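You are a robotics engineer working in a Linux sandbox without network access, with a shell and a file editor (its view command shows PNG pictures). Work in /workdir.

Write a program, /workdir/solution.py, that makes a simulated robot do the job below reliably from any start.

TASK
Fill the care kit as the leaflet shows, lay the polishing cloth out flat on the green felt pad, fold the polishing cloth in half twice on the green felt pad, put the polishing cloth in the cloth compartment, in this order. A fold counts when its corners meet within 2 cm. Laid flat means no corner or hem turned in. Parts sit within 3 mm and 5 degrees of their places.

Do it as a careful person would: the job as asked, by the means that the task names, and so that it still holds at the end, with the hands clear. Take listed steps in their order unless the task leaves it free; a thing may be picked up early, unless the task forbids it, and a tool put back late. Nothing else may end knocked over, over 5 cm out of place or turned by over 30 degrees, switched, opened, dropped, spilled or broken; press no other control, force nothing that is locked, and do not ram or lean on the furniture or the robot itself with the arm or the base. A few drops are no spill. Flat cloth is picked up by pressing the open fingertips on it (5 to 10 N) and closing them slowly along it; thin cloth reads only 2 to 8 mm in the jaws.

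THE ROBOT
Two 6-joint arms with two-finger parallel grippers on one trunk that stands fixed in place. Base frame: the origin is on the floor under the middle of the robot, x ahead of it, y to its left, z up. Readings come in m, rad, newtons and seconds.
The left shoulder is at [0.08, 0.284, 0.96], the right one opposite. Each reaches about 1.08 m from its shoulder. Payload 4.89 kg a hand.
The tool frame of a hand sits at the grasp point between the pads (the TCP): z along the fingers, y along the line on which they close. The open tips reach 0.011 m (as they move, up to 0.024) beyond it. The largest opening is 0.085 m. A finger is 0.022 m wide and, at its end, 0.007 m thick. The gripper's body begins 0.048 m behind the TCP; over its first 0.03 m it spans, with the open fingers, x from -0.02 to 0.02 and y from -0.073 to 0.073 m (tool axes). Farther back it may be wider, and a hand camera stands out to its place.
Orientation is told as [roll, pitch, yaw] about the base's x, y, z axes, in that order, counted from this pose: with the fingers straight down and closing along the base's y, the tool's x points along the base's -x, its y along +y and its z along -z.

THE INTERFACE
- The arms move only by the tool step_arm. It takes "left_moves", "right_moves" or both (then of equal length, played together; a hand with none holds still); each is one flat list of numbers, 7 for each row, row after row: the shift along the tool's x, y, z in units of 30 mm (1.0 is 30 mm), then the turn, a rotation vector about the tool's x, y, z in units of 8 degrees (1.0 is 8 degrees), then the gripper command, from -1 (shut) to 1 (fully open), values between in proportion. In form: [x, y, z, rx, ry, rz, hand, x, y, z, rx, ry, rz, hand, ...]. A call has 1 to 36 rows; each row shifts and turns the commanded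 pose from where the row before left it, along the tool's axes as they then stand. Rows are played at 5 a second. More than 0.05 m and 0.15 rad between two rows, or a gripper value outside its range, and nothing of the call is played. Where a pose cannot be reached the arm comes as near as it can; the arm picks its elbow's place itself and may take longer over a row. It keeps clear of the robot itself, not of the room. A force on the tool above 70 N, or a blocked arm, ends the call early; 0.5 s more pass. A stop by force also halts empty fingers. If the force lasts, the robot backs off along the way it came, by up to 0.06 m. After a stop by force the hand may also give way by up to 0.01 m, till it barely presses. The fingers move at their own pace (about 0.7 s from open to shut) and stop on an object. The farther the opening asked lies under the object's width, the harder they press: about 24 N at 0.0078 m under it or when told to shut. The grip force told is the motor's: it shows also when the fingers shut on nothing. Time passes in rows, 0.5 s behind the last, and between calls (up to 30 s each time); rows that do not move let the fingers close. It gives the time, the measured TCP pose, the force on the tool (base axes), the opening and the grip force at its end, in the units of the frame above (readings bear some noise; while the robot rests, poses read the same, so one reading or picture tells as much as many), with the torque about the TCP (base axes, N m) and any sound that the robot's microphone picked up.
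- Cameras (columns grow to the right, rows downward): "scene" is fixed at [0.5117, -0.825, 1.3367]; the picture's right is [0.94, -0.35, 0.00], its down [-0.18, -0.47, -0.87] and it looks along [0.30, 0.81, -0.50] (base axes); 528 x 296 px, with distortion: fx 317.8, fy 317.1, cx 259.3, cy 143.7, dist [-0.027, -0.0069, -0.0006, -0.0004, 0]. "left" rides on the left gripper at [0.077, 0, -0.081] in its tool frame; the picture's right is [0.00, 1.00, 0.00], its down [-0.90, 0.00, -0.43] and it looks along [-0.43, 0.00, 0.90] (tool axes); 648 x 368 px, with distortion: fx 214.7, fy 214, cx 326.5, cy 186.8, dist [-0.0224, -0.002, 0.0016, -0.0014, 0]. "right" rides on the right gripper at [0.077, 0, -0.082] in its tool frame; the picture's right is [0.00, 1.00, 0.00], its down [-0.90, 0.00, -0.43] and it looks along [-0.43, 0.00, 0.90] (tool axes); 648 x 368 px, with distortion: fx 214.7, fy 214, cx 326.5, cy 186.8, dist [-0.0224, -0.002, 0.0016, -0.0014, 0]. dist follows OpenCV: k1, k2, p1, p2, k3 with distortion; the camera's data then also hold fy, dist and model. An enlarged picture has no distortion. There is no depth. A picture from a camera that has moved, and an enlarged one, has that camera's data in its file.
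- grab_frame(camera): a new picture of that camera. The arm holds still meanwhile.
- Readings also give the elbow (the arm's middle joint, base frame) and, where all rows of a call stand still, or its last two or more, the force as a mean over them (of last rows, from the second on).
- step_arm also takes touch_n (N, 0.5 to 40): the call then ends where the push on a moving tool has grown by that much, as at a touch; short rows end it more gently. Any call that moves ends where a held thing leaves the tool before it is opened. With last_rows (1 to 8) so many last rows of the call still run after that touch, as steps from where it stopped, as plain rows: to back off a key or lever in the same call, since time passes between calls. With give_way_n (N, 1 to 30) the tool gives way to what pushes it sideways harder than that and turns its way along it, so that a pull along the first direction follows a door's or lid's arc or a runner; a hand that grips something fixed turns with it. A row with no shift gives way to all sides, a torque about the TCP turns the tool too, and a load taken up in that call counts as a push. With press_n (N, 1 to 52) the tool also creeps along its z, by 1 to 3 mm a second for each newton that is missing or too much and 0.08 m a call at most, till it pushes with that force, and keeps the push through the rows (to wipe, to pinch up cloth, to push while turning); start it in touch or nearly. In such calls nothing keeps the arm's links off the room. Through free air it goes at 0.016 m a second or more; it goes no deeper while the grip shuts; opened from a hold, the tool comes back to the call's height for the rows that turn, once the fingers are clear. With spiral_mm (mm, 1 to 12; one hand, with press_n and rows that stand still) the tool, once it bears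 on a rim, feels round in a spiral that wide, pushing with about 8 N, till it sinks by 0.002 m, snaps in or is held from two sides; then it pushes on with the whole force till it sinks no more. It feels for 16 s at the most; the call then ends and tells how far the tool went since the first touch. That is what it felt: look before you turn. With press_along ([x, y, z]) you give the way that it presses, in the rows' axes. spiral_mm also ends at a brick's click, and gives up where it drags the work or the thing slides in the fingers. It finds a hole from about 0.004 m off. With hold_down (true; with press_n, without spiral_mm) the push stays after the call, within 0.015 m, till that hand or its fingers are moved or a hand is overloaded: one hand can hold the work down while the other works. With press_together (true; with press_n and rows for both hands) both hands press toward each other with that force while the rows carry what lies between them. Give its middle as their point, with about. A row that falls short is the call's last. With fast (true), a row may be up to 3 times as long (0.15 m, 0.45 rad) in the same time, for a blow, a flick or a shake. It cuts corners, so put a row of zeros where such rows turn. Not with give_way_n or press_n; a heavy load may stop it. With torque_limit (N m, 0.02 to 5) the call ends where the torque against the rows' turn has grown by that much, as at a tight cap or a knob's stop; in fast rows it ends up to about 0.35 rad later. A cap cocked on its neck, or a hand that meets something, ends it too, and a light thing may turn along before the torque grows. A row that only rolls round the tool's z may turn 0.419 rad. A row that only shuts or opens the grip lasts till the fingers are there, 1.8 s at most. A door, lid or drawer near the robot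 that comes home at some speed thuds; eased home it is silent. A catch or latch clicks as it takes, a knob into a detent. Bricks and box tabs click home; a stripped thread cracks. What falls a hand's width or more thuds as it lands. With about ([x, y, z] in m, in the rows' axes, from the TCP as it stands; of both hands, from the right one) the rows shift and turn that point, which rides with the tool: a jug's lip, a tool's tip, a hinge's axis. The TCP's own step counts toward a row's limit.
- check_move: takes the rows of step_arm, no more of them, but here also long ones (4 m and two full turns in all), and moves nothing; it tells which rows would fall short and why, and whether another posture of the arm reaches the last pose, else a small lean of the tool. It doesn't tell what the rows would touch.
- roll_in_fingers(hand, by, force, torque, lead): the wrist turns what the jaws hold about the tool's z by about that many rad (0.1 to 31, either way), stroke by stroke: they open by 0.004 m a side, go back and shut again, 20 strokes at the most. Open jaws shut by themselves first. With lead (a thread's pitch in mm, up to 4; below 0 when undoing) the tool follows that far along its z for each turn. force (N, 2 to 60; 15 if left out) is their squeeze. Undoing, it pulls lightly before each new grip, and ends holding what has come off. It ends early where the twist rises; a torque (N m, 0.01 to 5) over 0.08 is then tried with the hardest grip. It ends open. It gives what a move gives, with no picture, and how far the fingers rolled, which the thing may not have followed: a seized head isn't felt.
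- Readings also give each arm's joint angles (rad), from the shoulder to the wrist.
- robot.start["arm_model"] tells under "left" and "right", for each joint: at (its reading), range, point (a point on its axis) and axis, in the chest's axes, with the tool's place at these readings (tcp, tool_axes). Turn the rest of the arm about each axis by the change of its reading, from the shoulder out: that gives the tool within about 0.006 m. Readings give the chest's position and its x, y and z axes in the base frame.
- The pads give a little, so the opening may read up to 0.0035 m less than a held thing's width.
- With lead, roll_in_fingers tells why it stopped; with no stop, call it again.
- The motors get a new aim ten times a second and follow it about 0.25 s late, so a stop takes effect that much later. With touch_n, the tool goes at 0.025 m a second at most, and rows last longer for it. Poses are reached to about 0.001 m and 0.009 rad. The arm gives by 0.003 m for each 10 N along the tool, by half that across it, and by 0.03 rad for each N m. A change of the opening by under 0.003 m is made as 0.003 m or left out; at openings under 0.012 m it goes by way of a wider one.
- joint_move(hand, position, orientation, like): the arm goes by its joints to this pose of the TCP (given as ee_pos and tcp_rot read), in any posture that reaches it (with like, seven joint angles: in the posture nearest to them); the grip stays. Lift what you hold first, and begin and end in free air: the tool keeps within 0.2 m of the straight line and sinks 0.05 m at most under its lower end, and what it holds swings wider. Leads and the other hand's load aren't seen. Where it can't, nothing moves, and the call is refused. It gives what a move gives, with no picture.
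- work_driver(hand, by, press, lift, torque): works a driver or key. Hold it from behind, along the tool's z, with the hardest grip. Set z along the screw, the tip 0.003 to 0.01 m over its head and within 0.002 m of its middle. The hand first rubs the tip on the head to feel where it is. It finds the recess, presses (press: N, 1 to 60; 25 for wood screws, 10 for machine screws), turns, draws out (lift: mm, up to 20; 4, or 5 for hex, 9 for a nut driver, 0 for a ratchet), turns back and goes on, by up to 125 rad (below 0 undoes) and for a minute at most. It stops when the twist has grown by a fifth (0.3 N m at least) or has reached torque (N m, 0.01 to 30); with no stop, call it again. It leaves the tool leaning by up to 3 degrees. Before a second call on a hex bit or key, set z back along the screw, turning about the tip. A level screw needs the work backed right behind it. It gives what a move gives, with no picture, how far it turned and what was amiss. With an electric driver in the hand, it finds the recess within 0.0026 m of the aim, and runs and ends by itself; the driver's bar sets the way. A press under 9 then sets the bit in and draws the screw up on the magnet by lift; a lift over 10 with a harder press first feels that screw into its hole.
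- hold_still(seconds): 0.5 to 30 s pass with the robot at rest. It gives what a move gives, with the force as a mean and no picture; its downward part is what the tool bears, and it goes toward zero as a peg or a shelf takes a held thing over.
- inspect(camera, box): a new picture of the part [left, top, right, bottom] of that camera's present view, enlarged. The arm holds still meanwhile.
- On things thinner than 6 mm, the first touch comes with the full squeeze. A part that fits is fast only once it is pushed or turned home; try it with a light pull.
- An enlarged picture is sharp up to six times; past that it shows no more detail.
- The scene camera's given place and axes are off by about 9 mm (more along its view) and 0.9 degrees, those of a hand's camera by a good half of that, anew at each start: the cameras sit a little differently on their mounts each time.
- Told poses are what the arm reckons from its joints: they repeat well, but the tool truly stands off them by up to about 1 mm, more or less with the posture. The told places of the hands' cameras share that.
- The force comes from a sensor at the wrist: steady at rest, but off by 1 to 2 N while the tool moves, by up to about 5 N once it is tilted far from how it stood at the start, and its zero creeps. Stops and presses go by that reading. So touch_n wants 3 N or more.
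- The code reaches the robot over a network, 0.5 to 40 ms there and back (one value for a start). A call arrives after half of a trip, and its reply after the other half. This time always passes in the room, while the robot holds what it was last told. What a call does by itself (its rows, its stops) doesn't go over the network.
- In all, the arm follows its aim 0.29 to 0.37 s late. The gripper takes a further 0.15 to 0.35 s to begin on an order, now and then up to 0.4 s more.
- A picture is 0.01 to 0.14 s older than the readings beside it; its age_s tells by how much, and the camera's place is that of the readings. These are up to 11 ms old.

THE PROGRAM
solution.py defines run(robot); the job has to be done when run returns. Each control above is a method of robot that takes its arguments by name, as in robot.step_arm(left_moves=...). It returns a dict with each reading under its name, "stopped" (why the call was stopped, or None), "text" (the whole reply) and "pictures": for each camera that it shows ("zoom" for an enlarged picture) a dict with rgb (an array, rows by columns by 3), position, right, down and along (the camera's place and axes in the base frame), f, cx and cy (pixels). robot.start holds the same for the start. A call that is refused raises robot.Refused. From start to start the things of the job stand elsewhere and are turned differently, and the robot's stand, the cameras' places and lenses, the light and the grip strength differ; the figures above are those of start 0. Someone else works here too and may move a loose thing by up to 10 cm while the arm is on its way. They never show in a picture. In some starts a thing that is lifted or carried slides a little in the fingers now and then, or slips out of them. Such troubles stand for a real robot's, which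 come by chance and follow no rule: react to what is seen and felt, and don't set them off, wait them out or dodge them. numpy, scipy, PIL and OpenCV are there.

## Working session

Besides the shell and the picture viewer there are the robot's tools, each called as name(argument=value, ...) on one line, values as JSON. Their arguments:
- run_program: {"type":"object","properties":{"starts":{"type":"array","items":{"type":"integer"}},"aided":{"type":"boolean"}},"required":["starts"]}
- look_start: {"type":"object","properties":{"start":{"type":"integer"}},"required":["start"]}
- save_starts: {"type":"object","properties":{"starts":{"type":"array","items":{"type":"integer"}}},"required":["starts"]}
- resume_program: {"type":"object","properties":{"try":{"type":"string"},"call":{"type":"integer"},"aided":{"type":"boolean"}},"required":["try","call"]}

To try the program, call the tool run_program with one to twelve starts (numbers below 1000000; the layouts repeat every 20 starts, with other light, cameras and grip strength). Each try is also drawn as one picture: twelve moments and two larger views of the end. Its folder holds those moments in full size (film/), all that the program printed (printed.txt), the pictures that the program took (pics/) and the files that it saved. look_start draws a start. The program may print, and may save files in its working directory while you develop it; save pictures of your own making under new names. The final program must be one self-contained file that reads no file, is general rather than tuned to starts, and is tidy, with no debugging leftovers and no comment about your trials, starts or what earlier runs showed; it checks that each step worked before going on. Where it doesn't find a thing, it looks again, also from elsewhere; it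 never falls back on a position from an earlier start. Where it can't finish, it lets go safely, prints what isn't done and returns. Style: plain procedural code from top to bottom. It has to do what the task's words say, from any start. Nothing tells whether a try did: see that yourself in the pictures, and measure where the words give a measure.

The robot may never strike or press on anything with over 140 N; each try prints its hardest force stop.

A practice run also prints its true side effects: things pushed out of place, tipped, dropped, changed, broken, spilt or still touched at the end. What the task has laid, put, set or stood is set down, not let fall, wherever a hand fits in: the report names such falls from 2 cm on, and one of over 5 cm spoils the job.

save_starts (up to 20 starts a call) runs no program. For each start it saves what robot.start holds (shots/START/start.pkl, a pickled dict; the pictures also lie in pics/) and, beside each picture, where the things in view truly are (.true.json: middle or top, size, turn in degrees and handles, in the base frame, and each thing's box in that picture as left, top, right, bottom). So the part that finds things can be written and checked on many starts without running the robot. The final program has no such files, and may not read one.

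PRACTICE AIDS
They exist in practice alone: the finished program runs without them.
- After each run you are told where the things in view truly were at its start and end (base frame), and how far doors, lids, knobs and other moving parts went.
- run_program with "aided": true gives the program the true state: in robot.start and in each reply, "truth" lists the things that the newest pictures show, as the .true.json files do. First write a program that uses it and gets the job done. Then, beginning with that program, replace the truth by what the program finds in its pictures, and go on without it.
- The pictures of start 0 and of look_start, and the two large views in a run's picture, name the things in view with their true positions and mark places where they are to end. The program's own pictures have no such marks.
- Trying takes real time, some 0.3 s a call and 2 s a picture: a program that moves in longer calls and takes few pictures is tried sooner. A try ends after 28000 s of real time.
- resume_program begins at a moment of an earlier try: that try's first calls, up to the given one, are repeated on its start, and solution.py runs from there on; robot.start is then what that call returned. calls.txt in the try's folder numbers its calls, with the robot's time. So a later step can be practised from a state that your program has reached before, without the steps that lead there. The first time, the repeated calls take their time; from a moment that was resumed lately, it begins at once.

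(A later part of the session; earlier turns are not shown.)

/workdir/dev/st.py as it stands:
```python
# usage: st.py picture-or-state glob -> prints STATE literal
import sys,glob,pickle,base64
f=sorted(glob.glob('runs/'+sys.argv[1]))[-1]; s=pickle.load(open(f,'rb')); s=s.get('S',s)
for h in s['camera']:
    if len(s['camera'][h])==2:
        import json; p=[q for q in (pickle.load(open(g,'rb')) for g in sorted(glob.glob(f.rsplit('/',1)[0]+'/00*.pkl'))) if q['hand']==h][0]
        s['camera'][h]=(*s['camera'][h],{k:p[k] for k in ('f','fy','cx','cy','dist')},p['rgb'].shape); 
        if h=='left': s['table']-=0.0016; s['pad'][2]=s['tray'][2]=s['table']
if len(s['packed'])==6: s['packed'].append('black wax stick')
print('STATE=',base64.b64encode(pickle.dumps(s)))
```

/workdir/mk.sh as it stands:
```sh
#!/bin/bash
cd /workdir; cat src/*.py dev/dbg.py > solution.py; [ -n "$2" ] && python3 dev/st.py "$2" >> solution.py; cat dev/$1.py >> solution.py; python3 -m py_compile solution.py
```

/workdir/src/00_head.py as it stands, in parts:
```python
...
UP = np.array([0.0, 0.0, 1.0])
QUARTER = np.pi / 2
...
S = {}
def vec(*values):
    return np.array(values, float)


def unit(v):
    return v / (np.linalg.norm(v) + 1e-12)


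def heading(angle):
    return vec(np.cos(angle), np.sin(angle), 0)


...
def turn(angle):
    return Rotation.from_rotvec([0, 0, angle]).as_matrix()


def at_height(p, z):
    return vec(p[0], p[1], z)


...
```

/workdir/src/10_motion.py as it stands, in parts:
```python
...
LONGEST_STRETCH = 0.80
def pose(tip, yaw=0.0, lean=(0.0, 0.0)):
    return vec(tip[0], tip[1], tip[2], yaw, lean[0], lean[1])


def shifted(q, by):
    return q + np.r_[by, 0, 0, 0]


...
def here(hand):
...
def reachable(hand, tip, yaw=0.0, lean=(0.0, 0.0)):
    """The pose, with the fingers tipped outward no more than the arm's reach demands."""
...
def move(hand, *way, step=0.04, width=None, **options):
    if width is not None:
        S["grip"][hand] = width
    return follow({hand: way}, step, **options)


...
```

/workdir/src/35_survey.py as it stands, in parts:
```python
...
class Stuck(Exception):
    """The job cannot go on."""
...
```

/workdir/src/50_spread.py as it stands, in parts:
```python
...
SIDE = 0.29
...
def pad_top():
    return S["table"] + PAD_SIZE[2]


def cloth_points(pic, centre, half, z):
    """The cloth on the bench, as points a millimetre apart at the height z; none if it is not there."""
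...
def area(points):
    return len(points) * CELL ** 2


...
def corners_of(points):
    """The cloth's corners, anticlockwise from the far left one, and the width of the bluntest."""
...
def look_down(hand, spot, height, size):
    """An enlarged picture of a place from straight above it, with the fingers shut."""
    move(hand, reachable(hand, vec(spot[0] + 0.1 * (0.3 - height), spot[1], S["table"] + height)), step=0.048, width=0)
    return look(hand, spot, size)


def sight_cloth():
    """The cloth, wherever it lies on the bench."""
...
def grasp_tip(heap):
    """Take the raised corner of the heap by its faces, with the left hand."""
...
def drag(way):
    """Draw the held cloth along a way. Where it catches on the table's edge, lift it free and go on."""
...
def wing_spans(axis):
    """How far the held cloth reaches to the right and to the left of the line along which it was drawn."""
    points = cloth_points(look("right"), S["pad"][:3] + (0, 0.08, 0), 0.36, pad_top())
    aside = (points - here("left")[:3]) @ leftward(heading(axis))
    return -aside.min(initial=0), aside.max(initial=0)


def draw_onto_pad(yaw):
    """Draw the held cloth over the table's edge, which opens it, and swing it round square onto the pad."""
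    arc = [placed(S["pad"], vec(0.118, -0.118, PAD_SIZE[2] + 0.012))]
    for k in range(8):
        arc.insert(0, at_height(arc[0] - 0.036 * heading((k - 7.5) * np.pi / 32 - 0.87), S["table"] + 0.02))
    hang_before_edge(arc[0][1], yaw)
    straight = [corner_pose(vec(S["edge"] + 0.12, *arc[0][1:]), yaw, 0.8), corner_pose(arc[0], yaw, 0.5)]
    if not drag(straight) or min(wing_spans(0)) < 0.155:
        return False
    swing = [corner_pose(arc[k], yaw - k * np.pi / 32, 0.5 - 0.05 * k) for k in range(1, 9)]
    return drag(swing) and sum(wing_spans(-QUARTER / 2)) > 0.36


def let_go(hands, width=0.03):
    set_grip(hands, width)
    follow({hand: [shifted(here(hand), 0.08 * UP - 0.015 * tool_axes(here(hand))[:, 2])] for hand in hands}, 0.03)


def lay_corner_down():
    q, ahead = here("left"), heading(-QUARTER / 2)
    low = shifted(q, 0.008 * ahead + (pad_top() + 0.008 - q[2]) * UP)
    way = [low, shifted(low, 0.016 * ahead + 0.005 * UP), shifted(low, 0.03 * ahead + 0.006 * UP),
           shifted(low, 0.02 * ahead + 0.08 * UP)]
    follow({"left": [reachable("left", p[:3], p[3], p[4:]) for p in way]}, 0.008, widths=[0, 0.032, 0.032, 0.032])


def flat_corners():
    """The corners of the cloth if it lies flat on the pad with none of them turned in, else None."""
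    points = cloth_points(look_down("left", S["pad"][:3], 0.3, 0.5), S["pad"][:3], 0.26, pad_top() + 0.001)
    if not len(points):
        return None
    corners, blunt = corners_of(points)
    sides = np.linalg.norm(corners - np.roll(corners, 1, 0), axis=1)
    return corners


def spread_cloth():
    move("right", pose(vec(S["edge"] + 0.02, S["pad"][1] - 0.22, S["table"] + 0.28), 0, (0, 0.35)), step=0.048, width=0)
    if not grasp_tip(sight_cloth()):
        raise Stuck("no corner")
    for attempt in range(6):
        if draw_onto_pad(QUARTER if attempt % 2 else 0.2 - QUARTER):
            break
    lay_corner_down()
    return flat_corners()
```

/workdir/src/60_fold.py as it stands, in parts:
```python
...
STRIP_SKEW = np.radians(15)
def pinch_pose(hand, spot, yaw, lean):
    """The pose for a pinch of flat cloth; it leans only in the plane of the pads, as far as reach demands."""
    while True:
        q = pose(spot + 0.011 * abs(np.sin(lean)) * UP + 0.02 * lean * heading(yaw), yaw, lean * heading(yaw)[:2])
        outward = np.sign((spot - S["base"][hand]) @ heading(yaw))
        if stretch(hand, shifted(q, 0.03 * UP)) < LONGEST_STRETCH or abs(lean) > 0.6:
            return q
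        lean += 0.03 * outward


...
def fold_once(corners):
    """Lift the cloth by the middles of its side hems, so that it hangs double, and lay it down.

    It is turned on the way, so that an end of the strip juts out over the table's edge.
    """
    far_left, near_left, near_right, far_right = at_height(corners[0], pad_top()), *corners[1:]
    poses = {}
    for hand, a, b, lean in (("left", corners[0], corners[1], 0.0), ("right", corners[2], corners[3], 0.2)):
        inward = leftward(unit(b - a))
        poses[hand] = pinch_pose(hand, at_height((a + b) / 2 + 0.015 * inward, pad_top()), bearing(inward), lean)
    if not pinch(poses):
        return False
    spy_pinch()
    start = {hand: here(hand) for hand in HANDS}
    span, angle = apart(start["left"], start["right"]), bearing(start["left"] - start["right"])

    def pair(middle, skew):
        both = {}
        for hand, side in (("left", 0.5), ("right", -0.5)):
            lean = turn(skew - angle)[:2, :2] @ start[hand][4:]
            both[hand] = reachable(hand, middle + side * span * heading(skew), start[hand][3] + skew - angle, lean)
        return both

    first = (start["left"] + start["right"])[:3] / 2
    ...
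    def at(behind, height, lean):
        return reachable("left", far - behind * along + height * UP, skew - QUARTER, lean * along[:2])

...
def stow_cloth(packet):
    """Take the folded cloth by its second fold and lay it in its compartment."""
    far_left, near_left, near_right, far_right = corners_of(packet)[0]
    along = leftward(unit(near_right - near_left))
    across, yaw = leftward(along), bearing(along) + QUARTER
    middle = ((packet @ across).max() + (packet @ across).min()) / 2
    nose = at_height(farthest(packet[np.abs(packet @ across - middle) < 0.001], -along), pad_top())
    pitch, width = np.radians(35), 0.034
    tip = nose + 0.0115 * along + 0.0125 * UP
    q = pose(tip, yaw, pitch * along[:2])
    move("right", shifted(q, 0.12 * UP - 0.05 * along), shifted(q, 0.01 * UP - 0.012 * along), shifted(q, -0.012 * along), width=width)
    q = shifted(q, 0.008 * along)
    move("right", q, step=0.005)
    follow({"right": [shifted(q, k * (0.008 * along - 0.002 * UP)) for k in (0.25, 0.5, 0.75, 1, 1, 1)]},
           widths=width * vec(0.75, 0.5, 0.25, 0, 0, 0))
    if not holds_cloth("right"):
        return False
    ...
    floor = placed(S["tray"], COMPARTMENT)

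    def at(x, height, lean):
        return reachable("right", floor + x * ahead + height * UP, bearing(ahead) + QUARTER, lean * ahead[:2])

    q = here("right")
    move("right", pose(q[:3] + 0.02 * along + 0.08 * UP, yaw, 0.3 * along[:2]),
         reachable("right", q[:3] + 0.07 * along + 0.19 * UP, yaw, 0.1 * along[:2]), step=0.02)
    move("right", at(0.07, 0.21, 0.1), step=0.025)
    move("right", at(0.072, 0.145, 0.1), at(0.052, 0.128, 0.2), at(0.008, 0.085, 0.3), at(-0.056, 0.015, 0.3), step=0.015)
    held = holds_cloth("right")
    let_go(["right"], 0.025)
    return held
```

View /workdir/v/a.png

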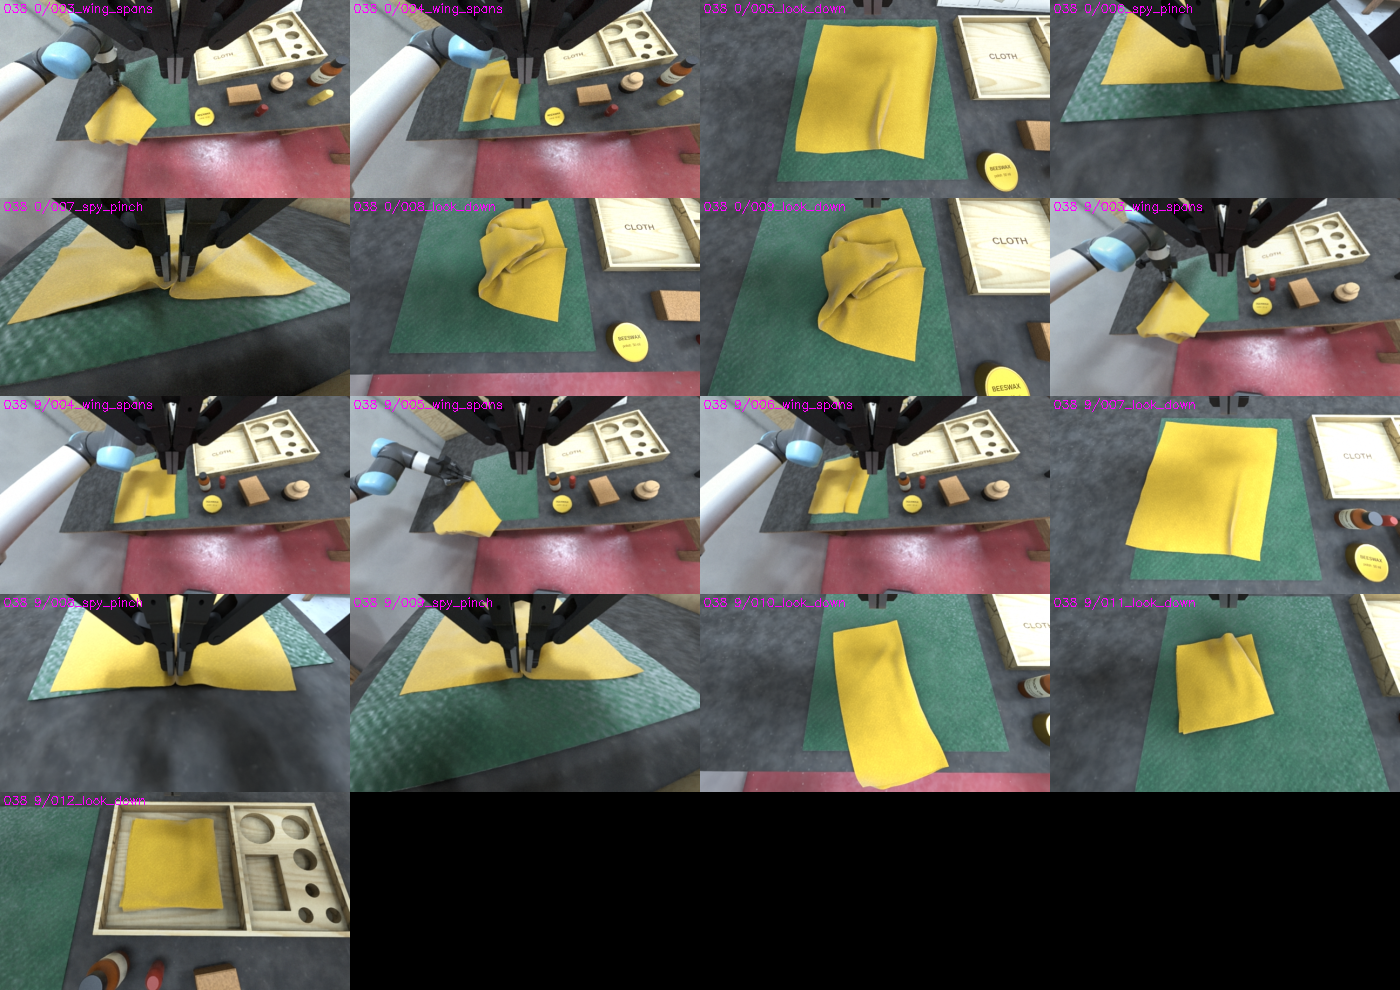

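```bash
cd /workdir && python3 - <<'E'
s=open('src/50_spread.py').read()
a=s.index('def flat_corners'); b=s.index('def spread_cloth')
s=s[:a]+'''def stroke(spot, shift):
    """Press the shut fingertips on the cloth and slide it along with them."""
    hand = "left" if spot[1] > S["pad"][1] or spot[0] > S["pad"][0] else "right"
    q = reachable(hand, at_height(spot, pad_top()) + shift + 0.02 * UP)
    q = shifted(q, -shift - 0.02 * UP)
    move(hand, reachable(hand, q[:3] + 0.1 * UP), shifted(q, 0.015 * UP), width=0)
    move(hand, shifted(q, -0.008 * UP), step=0.004, touch_n=3)
    q = shifted(here(hand), -0.0015 * UP)
    move(hand, q, shifted(q, shift), step=0.006)
    move(hand, shifted(q, shift + 0.01 * UP), reachable(hand, q[:3] + shift + 0.1 * UP))
    if hand == "right":
        watch_pad()


def smoothed_corners():
    """Draw the pleats out of the cloth. Returns its corners if it then lies flat on the pad, else None."""
    for _ in range(4):
        points = cloth_points(look_down("left", S["pad"][:3], 0.3, 0.5), S["pad"][:3], 0.26, pad_top() + 0.001)
        if area(points) < 0.8 * SIDE ** 2:
            return None
        corners, blunt = corners_of(points)
        hems = np.linalg.norm(np.roll(corners, -1, 0) - corners, axis=1)
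        if hems.min() > SIDE - 0.011:
            return corners
        ends = corners[hems.argmin()], corners[(hems.argmin() + 1) % 4]
        loose, fast = sorted(ends, key=lambda end: abs((end - S["pad"][:3]) @ unit(ends[1] - ends[0])))
        if loose[1] < S["pad"][1] and loose[0] < S["pad"][0]:
            move("left", pose(vec(S["edge"] + 0.1, S["pad"][1] + 0.2, S["table"] + 0.28)), step=0.048)
        stroke(loose + 0.028 * unit(points.mean(0) - loose), unit(loose - fast) * (SIDE + 0.004 - hems.min()))
    return corners


def watch_pad():
    """Put the right hand where its camera sees the pad and the left arm has room."""
    move("right", pose(vec(S["edge"] + 0.02, S["pad"][1] - 0.22, S["table"] + 0.28), 0, (0, 0.35)), step=0.048, width=0)


def spread_cloth():
    watch_pad()
    if not grasp_tip(sight_cloth()):
        raise Stuck("no corner")
    for attempt in range(6):
        if draw_onto_pad(QUARTER if attempt % 2 else 0.2 - QUARTER):
            break
    lay_corner_down()
    return smoothed_corners()


'''
s=s.replace("return drag(swing) and sum(wing_spans(-QUARTER / 2)) > 0.36","return drag(swing)")
open('src/50_spread.py','w').write(s)
s=open('src/60_fold.py').read()
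s=s.replace('''    far_left, near_left, near_right, far_right = at_height(corners[0], pad_top()), *corners[1:]
''','').replace('''corners[3], 0.2))''','''corners[3], 0.0))''').replace("shifted(q, 0.03 * UP)) < LONGEST_STRETCH","shifted(q, 0.01 * UP)) < LONGEST_STRETCH + 0.005")
s=s.replace('''            lean = turn(skew - angle)[:2, :2] @ start[hand][4:]
''','''            lean = turn(skew - angle)[:2, :2] @ start[hand][4:]
            if hand == "right":
                lean = lean + 0.25 * (skew - angle) / (STRIP_SKEW - angle) * heading(skew + QUARTER)[:2]
''')
s=s.replace("at(0.072, 0.145, 0.1), at(0.052, 0.128, 0.2), at(0.008, 0.085, 0.3), at(-0.056, 0.015, 0.3)","at(0.082, 0.145, 0.1), at(0.058, 0.128, 0.1), at(0.005, 0.085, 0.1), at(-0.05, 0.025, 0), at(-0.068, 0.012, 0)").replace('let_go(["right"], 0.025)','let_go(["right"], 0.018)').replace("at(0.07, 0.21, 0.1)","at(0.08, 0.21, 0.1)")
s=s.replace("tip = nose + 0.0115 * along + 0.0125 * UP","tip = nose + 0.0115 * along + 0.0135 * UP")
open('src/60_fold.py','w').write(s)
E
./mk.sh r_cloth && echo ok
```

```text
ok
```

run_program(starts=[1,14,19,11], aided=true)

```text
start 1: the program ran to its end; ended at 161 s after 56 calls; force stops 0; side effects: none; picture: runs/039_start1/film.png
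truly, at the start (base frame, m): cork block middle [0.743, -0.076, 0.755], turned -88.0 degrees; wax tin middle [0.747, -0.001, 0.756], turned 93.0 degrees; wax brush middle [0.668, -0.162, 0.77], turned -174.0 degrees; oil bottle middle [0.734, -0.317, 0.786], turned 154.0 degrees; yellow wax stick middle [0.839, -0.391, 0.771], turned 150.0 degrees; red wax stick middle [0.675, -0.275, 0.771], turned -86.0 degrees; black wax stick middle [0.673, -0.094, 0.771], turned -63.0 degrees; polishing cloth middle [0.89, 0.503, 0.758], its own corners [[0.814, 0.563, 0.756], [0.79, 0.495, 0.749], [0.984, 0.458, 0.741], [0.955, 0.592, 0.741]], 27% lying open; green felt pad top [0.845, 0.215, 0.743], turned -90.0 degrees; cloth compartment top [0.912, -0.1, 0.746], turned -90.0 degrees
truly, at the end (base frame, m): cork block middle [0.743, -0.076, 0.755], turned -88.0 degrees; wax tin middle [0.747, -0.001, 0.756], turned 93.0 degrees; wax brush middle [0.668, -0.162, 0.77], turned -174.0 degrees; oil bottle middle [0.734, -0.317, 0.786], turned 154.0 degrees; yellow wax stick middle [0.839, -0.391, 0.771], turned 150.0 degrees; red wax stick middle [0.675, -0.275, 0.771], turned -86.0 degrees; black wax stick middle [0.673, -0.094, 0.771], turned -63.0 degrees; polishing cloth middle [0.898, -0.09, 0.75], its own corners [[0.981, -0.027, 0.747], [0.976, -0.026, 0.75], [0.928, -0.009, 0.747], [0.962, -0.021, 0.748]], 27% lying open; green felt pad top [0.845, 0.215, 0.743], turned -90.0 degrees; cloth compartment top [0.912, -0.1, 0.746], turned -90.0 degrees; care kit tray middle [0.912, -0.17, 0.757], turned -90.0 degrees; leaflet middle [1.179, -0.189, 0.873], turned -91.0 degrees
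fold1 True
([[0.62, 0.19, 0.735], [0.619, 0.181, 0.723], [0.895, 0.263, 0.744], [0.905, 0.263, 0.744]], 0.756, 0.5) [10, 15, 285, 289, 294, 298]
fold2 True
([[0.923, 0.266, 0.747], [0.926, 0.264, 0.748], [0.895, 0.263, 0.744], [0.904, 0.262, 0.744]], 0.774, 0.27) [4, 9, 20, 22, 28, 31]
stow True
([[0.981, -0.027, 0.747], [0.976, -0.026, 0.75], [0.928, -0.009, 0.747], [0.962, -0.021, 0.748]], 0.768, 0.27) [6, 15, 20, 36, 51, 56]
161.0 509

start 14: the program ran to its end; ended at 158 s after 58 calls; force stops 0; side effects: none; picture: runs/039_start14/film.png
truly, at the start (base frame, m): cork block middle [0.66, -0.125, 0.755], turned 68.0 degrees; wax tin middle [0.701, -0.293, 0.756], turned 47.0 degrees; wax brush middle [0.713, -0.377, 0.77], turned -84.0 degrees; oil bottle middle [0.769, -0.482, 0.786], turned -110.0 degrees; yellow wax stick middle [0.635, -0.289, 0.771], turned 92.0 degrees; red wax stick middle [0.773, -0.532, 0.771], turned 103.0 degrees; black wax stick middle [0.706, -0.501, 0.771], turned 132.0 degrees; polishing cloth middle [0.752, 0.403, 0.755], its own corners [[0.633, 0.423, 0.743], [0.657, 0.356, 0.751], [0.837, 0.411, 0.741], [0.787, 0.506, 0.745]], 30% lying open; green felt pad top [0.795, 0.115, 0.743], turned -90.0 degrees; cloth compartment top [0.862, -0.2, 0.746], turned -90.0 degrees; care kit tray middle [0.862, -0.27, 0.757], turned -90.0 degrees
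truly, at the end (base frame, m): cork block middle [0.66, -0.125, 0.755], turned 68.0 degrees; wax tin middle [0.701, -0.293, 0.756], turned 47.0 degrees; wax brush middle [0.713, -0.377, 0.77], turned -84.0 degrees; oil bottle middle [0.769, -0.482, 0.786], turned -110.0 degrees; yellow wax stick middle [0.635, -0.289, 0.771], turned 92.0 degrees; red wax stick middle [0.773, -0.532, 0.771], turned 103.0 degrees; black wax stick middle [0.706, -0.501, 0.771], turned 132.0 degrees; polishing cloth middle [0.842, -0.196, 0.755], its own corners [[0.902, -0.149, 0.746], [0.915, -0.138, 0.765], [0.929, -0.14, 0.762], [0.912, -0.137, 0.758]], 25% lying open; green felt pad top [0.795, 0.115, 0.743], turned -90.0 degrees; cloth compartment top [0.862, -0.2, 0.746], turned -90.0 degrees; care kit tray middle [0.862, -0.27, 0.757], turned -90.0 degrees; leaflet middle [1.142, -0.252, 0.873], turned -96.0 degrees
fold1 True
([[0.861, 0.235, 0.744], [0.58, 0.176, 0.733], [0.567, 0.176, 0.734], [0.847, 0.263, 0.744]], 0.757, 0.52) [13, 31, 281, 287, 293, 300]
fold2 True
([[0.861, 0.235, 0.744], [0.864, 0.253, 0.753], [0.882, 0.258, 0.744], [0.846, 0.263, 0.744]], 0.782, 0.27) [20, 21, 22, 31, 32, 36]
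stow True
([[0.902, -0.149, 0.746], [0.915, -0.138, 0.765], [0.929, -0.14, 0.762], [0.912, -0.137, 0.758]], 0.775, 0.25) [8, 14, 18, 20, 26, 33]
158.4 400

start 19: the program ran to its end; ended at 160 s after 66 calls; force stops 0; side effects: polishing cloth is still touched; picture: runs/039_start19/film.png
truly, at the start (base frame, m): cork block middle [0.748, -0.152, 0.755], turned -114.0 degrees; wax tin middle [0.676, -0.061, 0.756], turned -94.0 degrees; wax brush middle [0.672, -0.253, 0.77], turned 28.0 degrees; oil bottle middle [0.756, -0.291, 0.786], turned 53.0 degrees; yellow wax stick middle [0.814, -0.483, 0.771], turned 130.0 degrees; red wax stick middle [0.735, -0.043, 0.771], turned 24.0 degrees; black wax stick middle [0.811, -0.436, 0.771], turned -11.0 degrees; polishing cloth middle [0.932, 0.45, 0.757], its own corners [[0.825, 0.445, 0.742], [0.858, 0.377, 0.748], [1.022, 0.483, 0.741], [0.915, 0.553, 0.741]], 28% lying open; green felt pad top [0.845, 0.165, 0.743], turned -90.0 degrees; cloth compartment top [0.912, -0.15, 0.746], turned -90.0 degrees; care kit tray middle [0.912, -0.22, 0.757], turned -90.0 degrees
truly, at the end (base frame, m): cork block middle [0.748, -0.152, 0.755], turned -114.0 degrees; wax tin middle [0.676, -0.061, 0.756], turned -94.0 degrees; wax brush middle [0.672, -0.253, 0.77], turned 28.0 degrees; oil bottle middle [0.756, -0.291, 0.786], turned 53.0 degrees; yellow wax stick middle [0.814, -0.483, 0.771], turned 130.0 degrees; red wax stick middle [0.735, -0.043, 0.771], turned 24.0 degrees; black wax stick middle [0.811, -0.436, 0.771], turned -11.0 degrees; polishing cloth middle [0.93, -0.147, 0.856], its own corners [[0.922, -0.116, 0.806], [0.987, -0.156, 0.823], [0.968, -0.148, 0.746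], [0.971, -0.142, 0.748]], 11% lying open; green felt pad top [0.845, 0.165, 0.743], turned -90.0 degrees; cloth compartment top [0.912, -0.15, 0.746], turned -90.0 degrees; care kit tray middle [0.912, -0.22, 0.757], turned -90.0 degrees; leaflet middle [1.151, -0.286, 0.873], turned -86.0 degrees
fold1 True
([[0.902, 0.248, 0.744], [0.621, 0.172, 0.726], [0.616, 0.174, 0.733], [0.902, 0.249, 0.744]], 0.753, 0.51) [1, 9, 292, 292, 296, 296]
fold2 True
([[0.901, 0.248, 0.744], [0.898, 0.248, 0.754], [0.904, 0.249, 0.745], [0.9, 0.249, 0.744]], 0.759, 0.26) [1, 3, 4, 10, 10, 11]
stow False
([[0.921, -0.114, 0.806], [0.987, -0.154, 0.822], [0.968, -0.148, 0.746], [0.972, -0.142, 0.75]], 0.961, 0.11) [8, 75, 79, 79, 81, 83]
159.9 421

start 11: the program ran to its end; ended at 180 s after 75 calls; force stops 0; side effects: none; picture: runs/039_start11/film.png
truly, at the start (base frame, m): cork block middle [0.687, -0.068, 0.755], turned -80.0 degrees; wax tin middle [0.674, -0.245, 0.756], turned -44.0 degrees; wax brush middle [0.73, -0.421, 0.77], turned -133.0 degrees; oil bottle middle [0.691, -0.147, 0.786], turned -55.0 degrees; yellow wax stick middle [0.627, -0.153, 0.771], turned -46.0 degrees; red wax stick middle [0.636, -0.349, 0.771], turned -123.0 degrees; black wax stick middle [0.728, -0.326, 0.771], turned -25.0 degrees; polishing cloth middle [0.772, 0.597, 0.755], its own corners [[0.661, 0.58, 0.741], [0.707, 0.512, 0.748], [0.853, 0.634, 0.741], [0.731, 0.681, 0.741]], 33% lying open; green felt pad top [0.795, 0.215, 0.743], turned -90.0 degrees; cloth compartment top [0.862, -0.1, 0.746], turned -90.0 degrees; care kit tray middle [0.862, -0.17, 0.757], turned -90.0 degrees
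truly, at the end (base frame, m): cork block middle [0.687, -0.068, 0.755], turned -80.0 degrees; wax tin middle [0.674, -0.245, 0.756], turned -44.0 degrees; wax brush middle [0.73, -0.421, 0.77], turned -133.0 degrees; oil bottle middle [0.691, -0.147, 0.786], turned -55.0 degrees; yellow wax stick middle [0.627, -0.153, 0.771], turned -46.0 degrees; red wax stick middle [0.636, -0.349, 0.771], turned -123.0 degrees; black wax stick middle [0.728, -0.326, 0.771], turned -25.0 degrees; polishing cloth middle [0.838, -0.105, 0.751], its own corners [[0.911, -0.028, 0.747], [0.891, -0.027, 0.748], [0.914, -0.054, 0.749], [0.9, -0.032, 0.748]], 25% lying open; green felt pad top [0.795, 0.215, 0.743], turned -90.0 degrees; cloth compartment top [0.862, -0.1, 0.746], turned -90.0 degrees; care kit tray middle [0.862, -0.17, 0.757], turned -90.0 degrees; leaflet middle [1.125, -0.057, 0.873], turned -104.0 degrees
fold1 True
([[0.858, 0.264, 0.744], [0.571, 0.204, 0.73], [0.564, 0.171, 0.728], [0.84, 0.263, 0.744]], 0.759, 0.53) [18, 34, 276, 291, 294, 309]
fold2 True
([[0.856, 0.264, 0.744], [0.849, 0.263, 0.747], [0.875, 0.238, 0.747], [0.839, 0.263, 0.744]], 0.775, 0.26) [8, 10, 17, 32, 36, 44]
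stow True
([[0.911, -0.028, 0.747], [0.891, -0.027, 0.748], [0.914, -0.054, 0.749], [0.9, -0.032, 0.748]], 0.778, 0.25) [10, 12, 20, 26, 26, 35]
179.8 468
```

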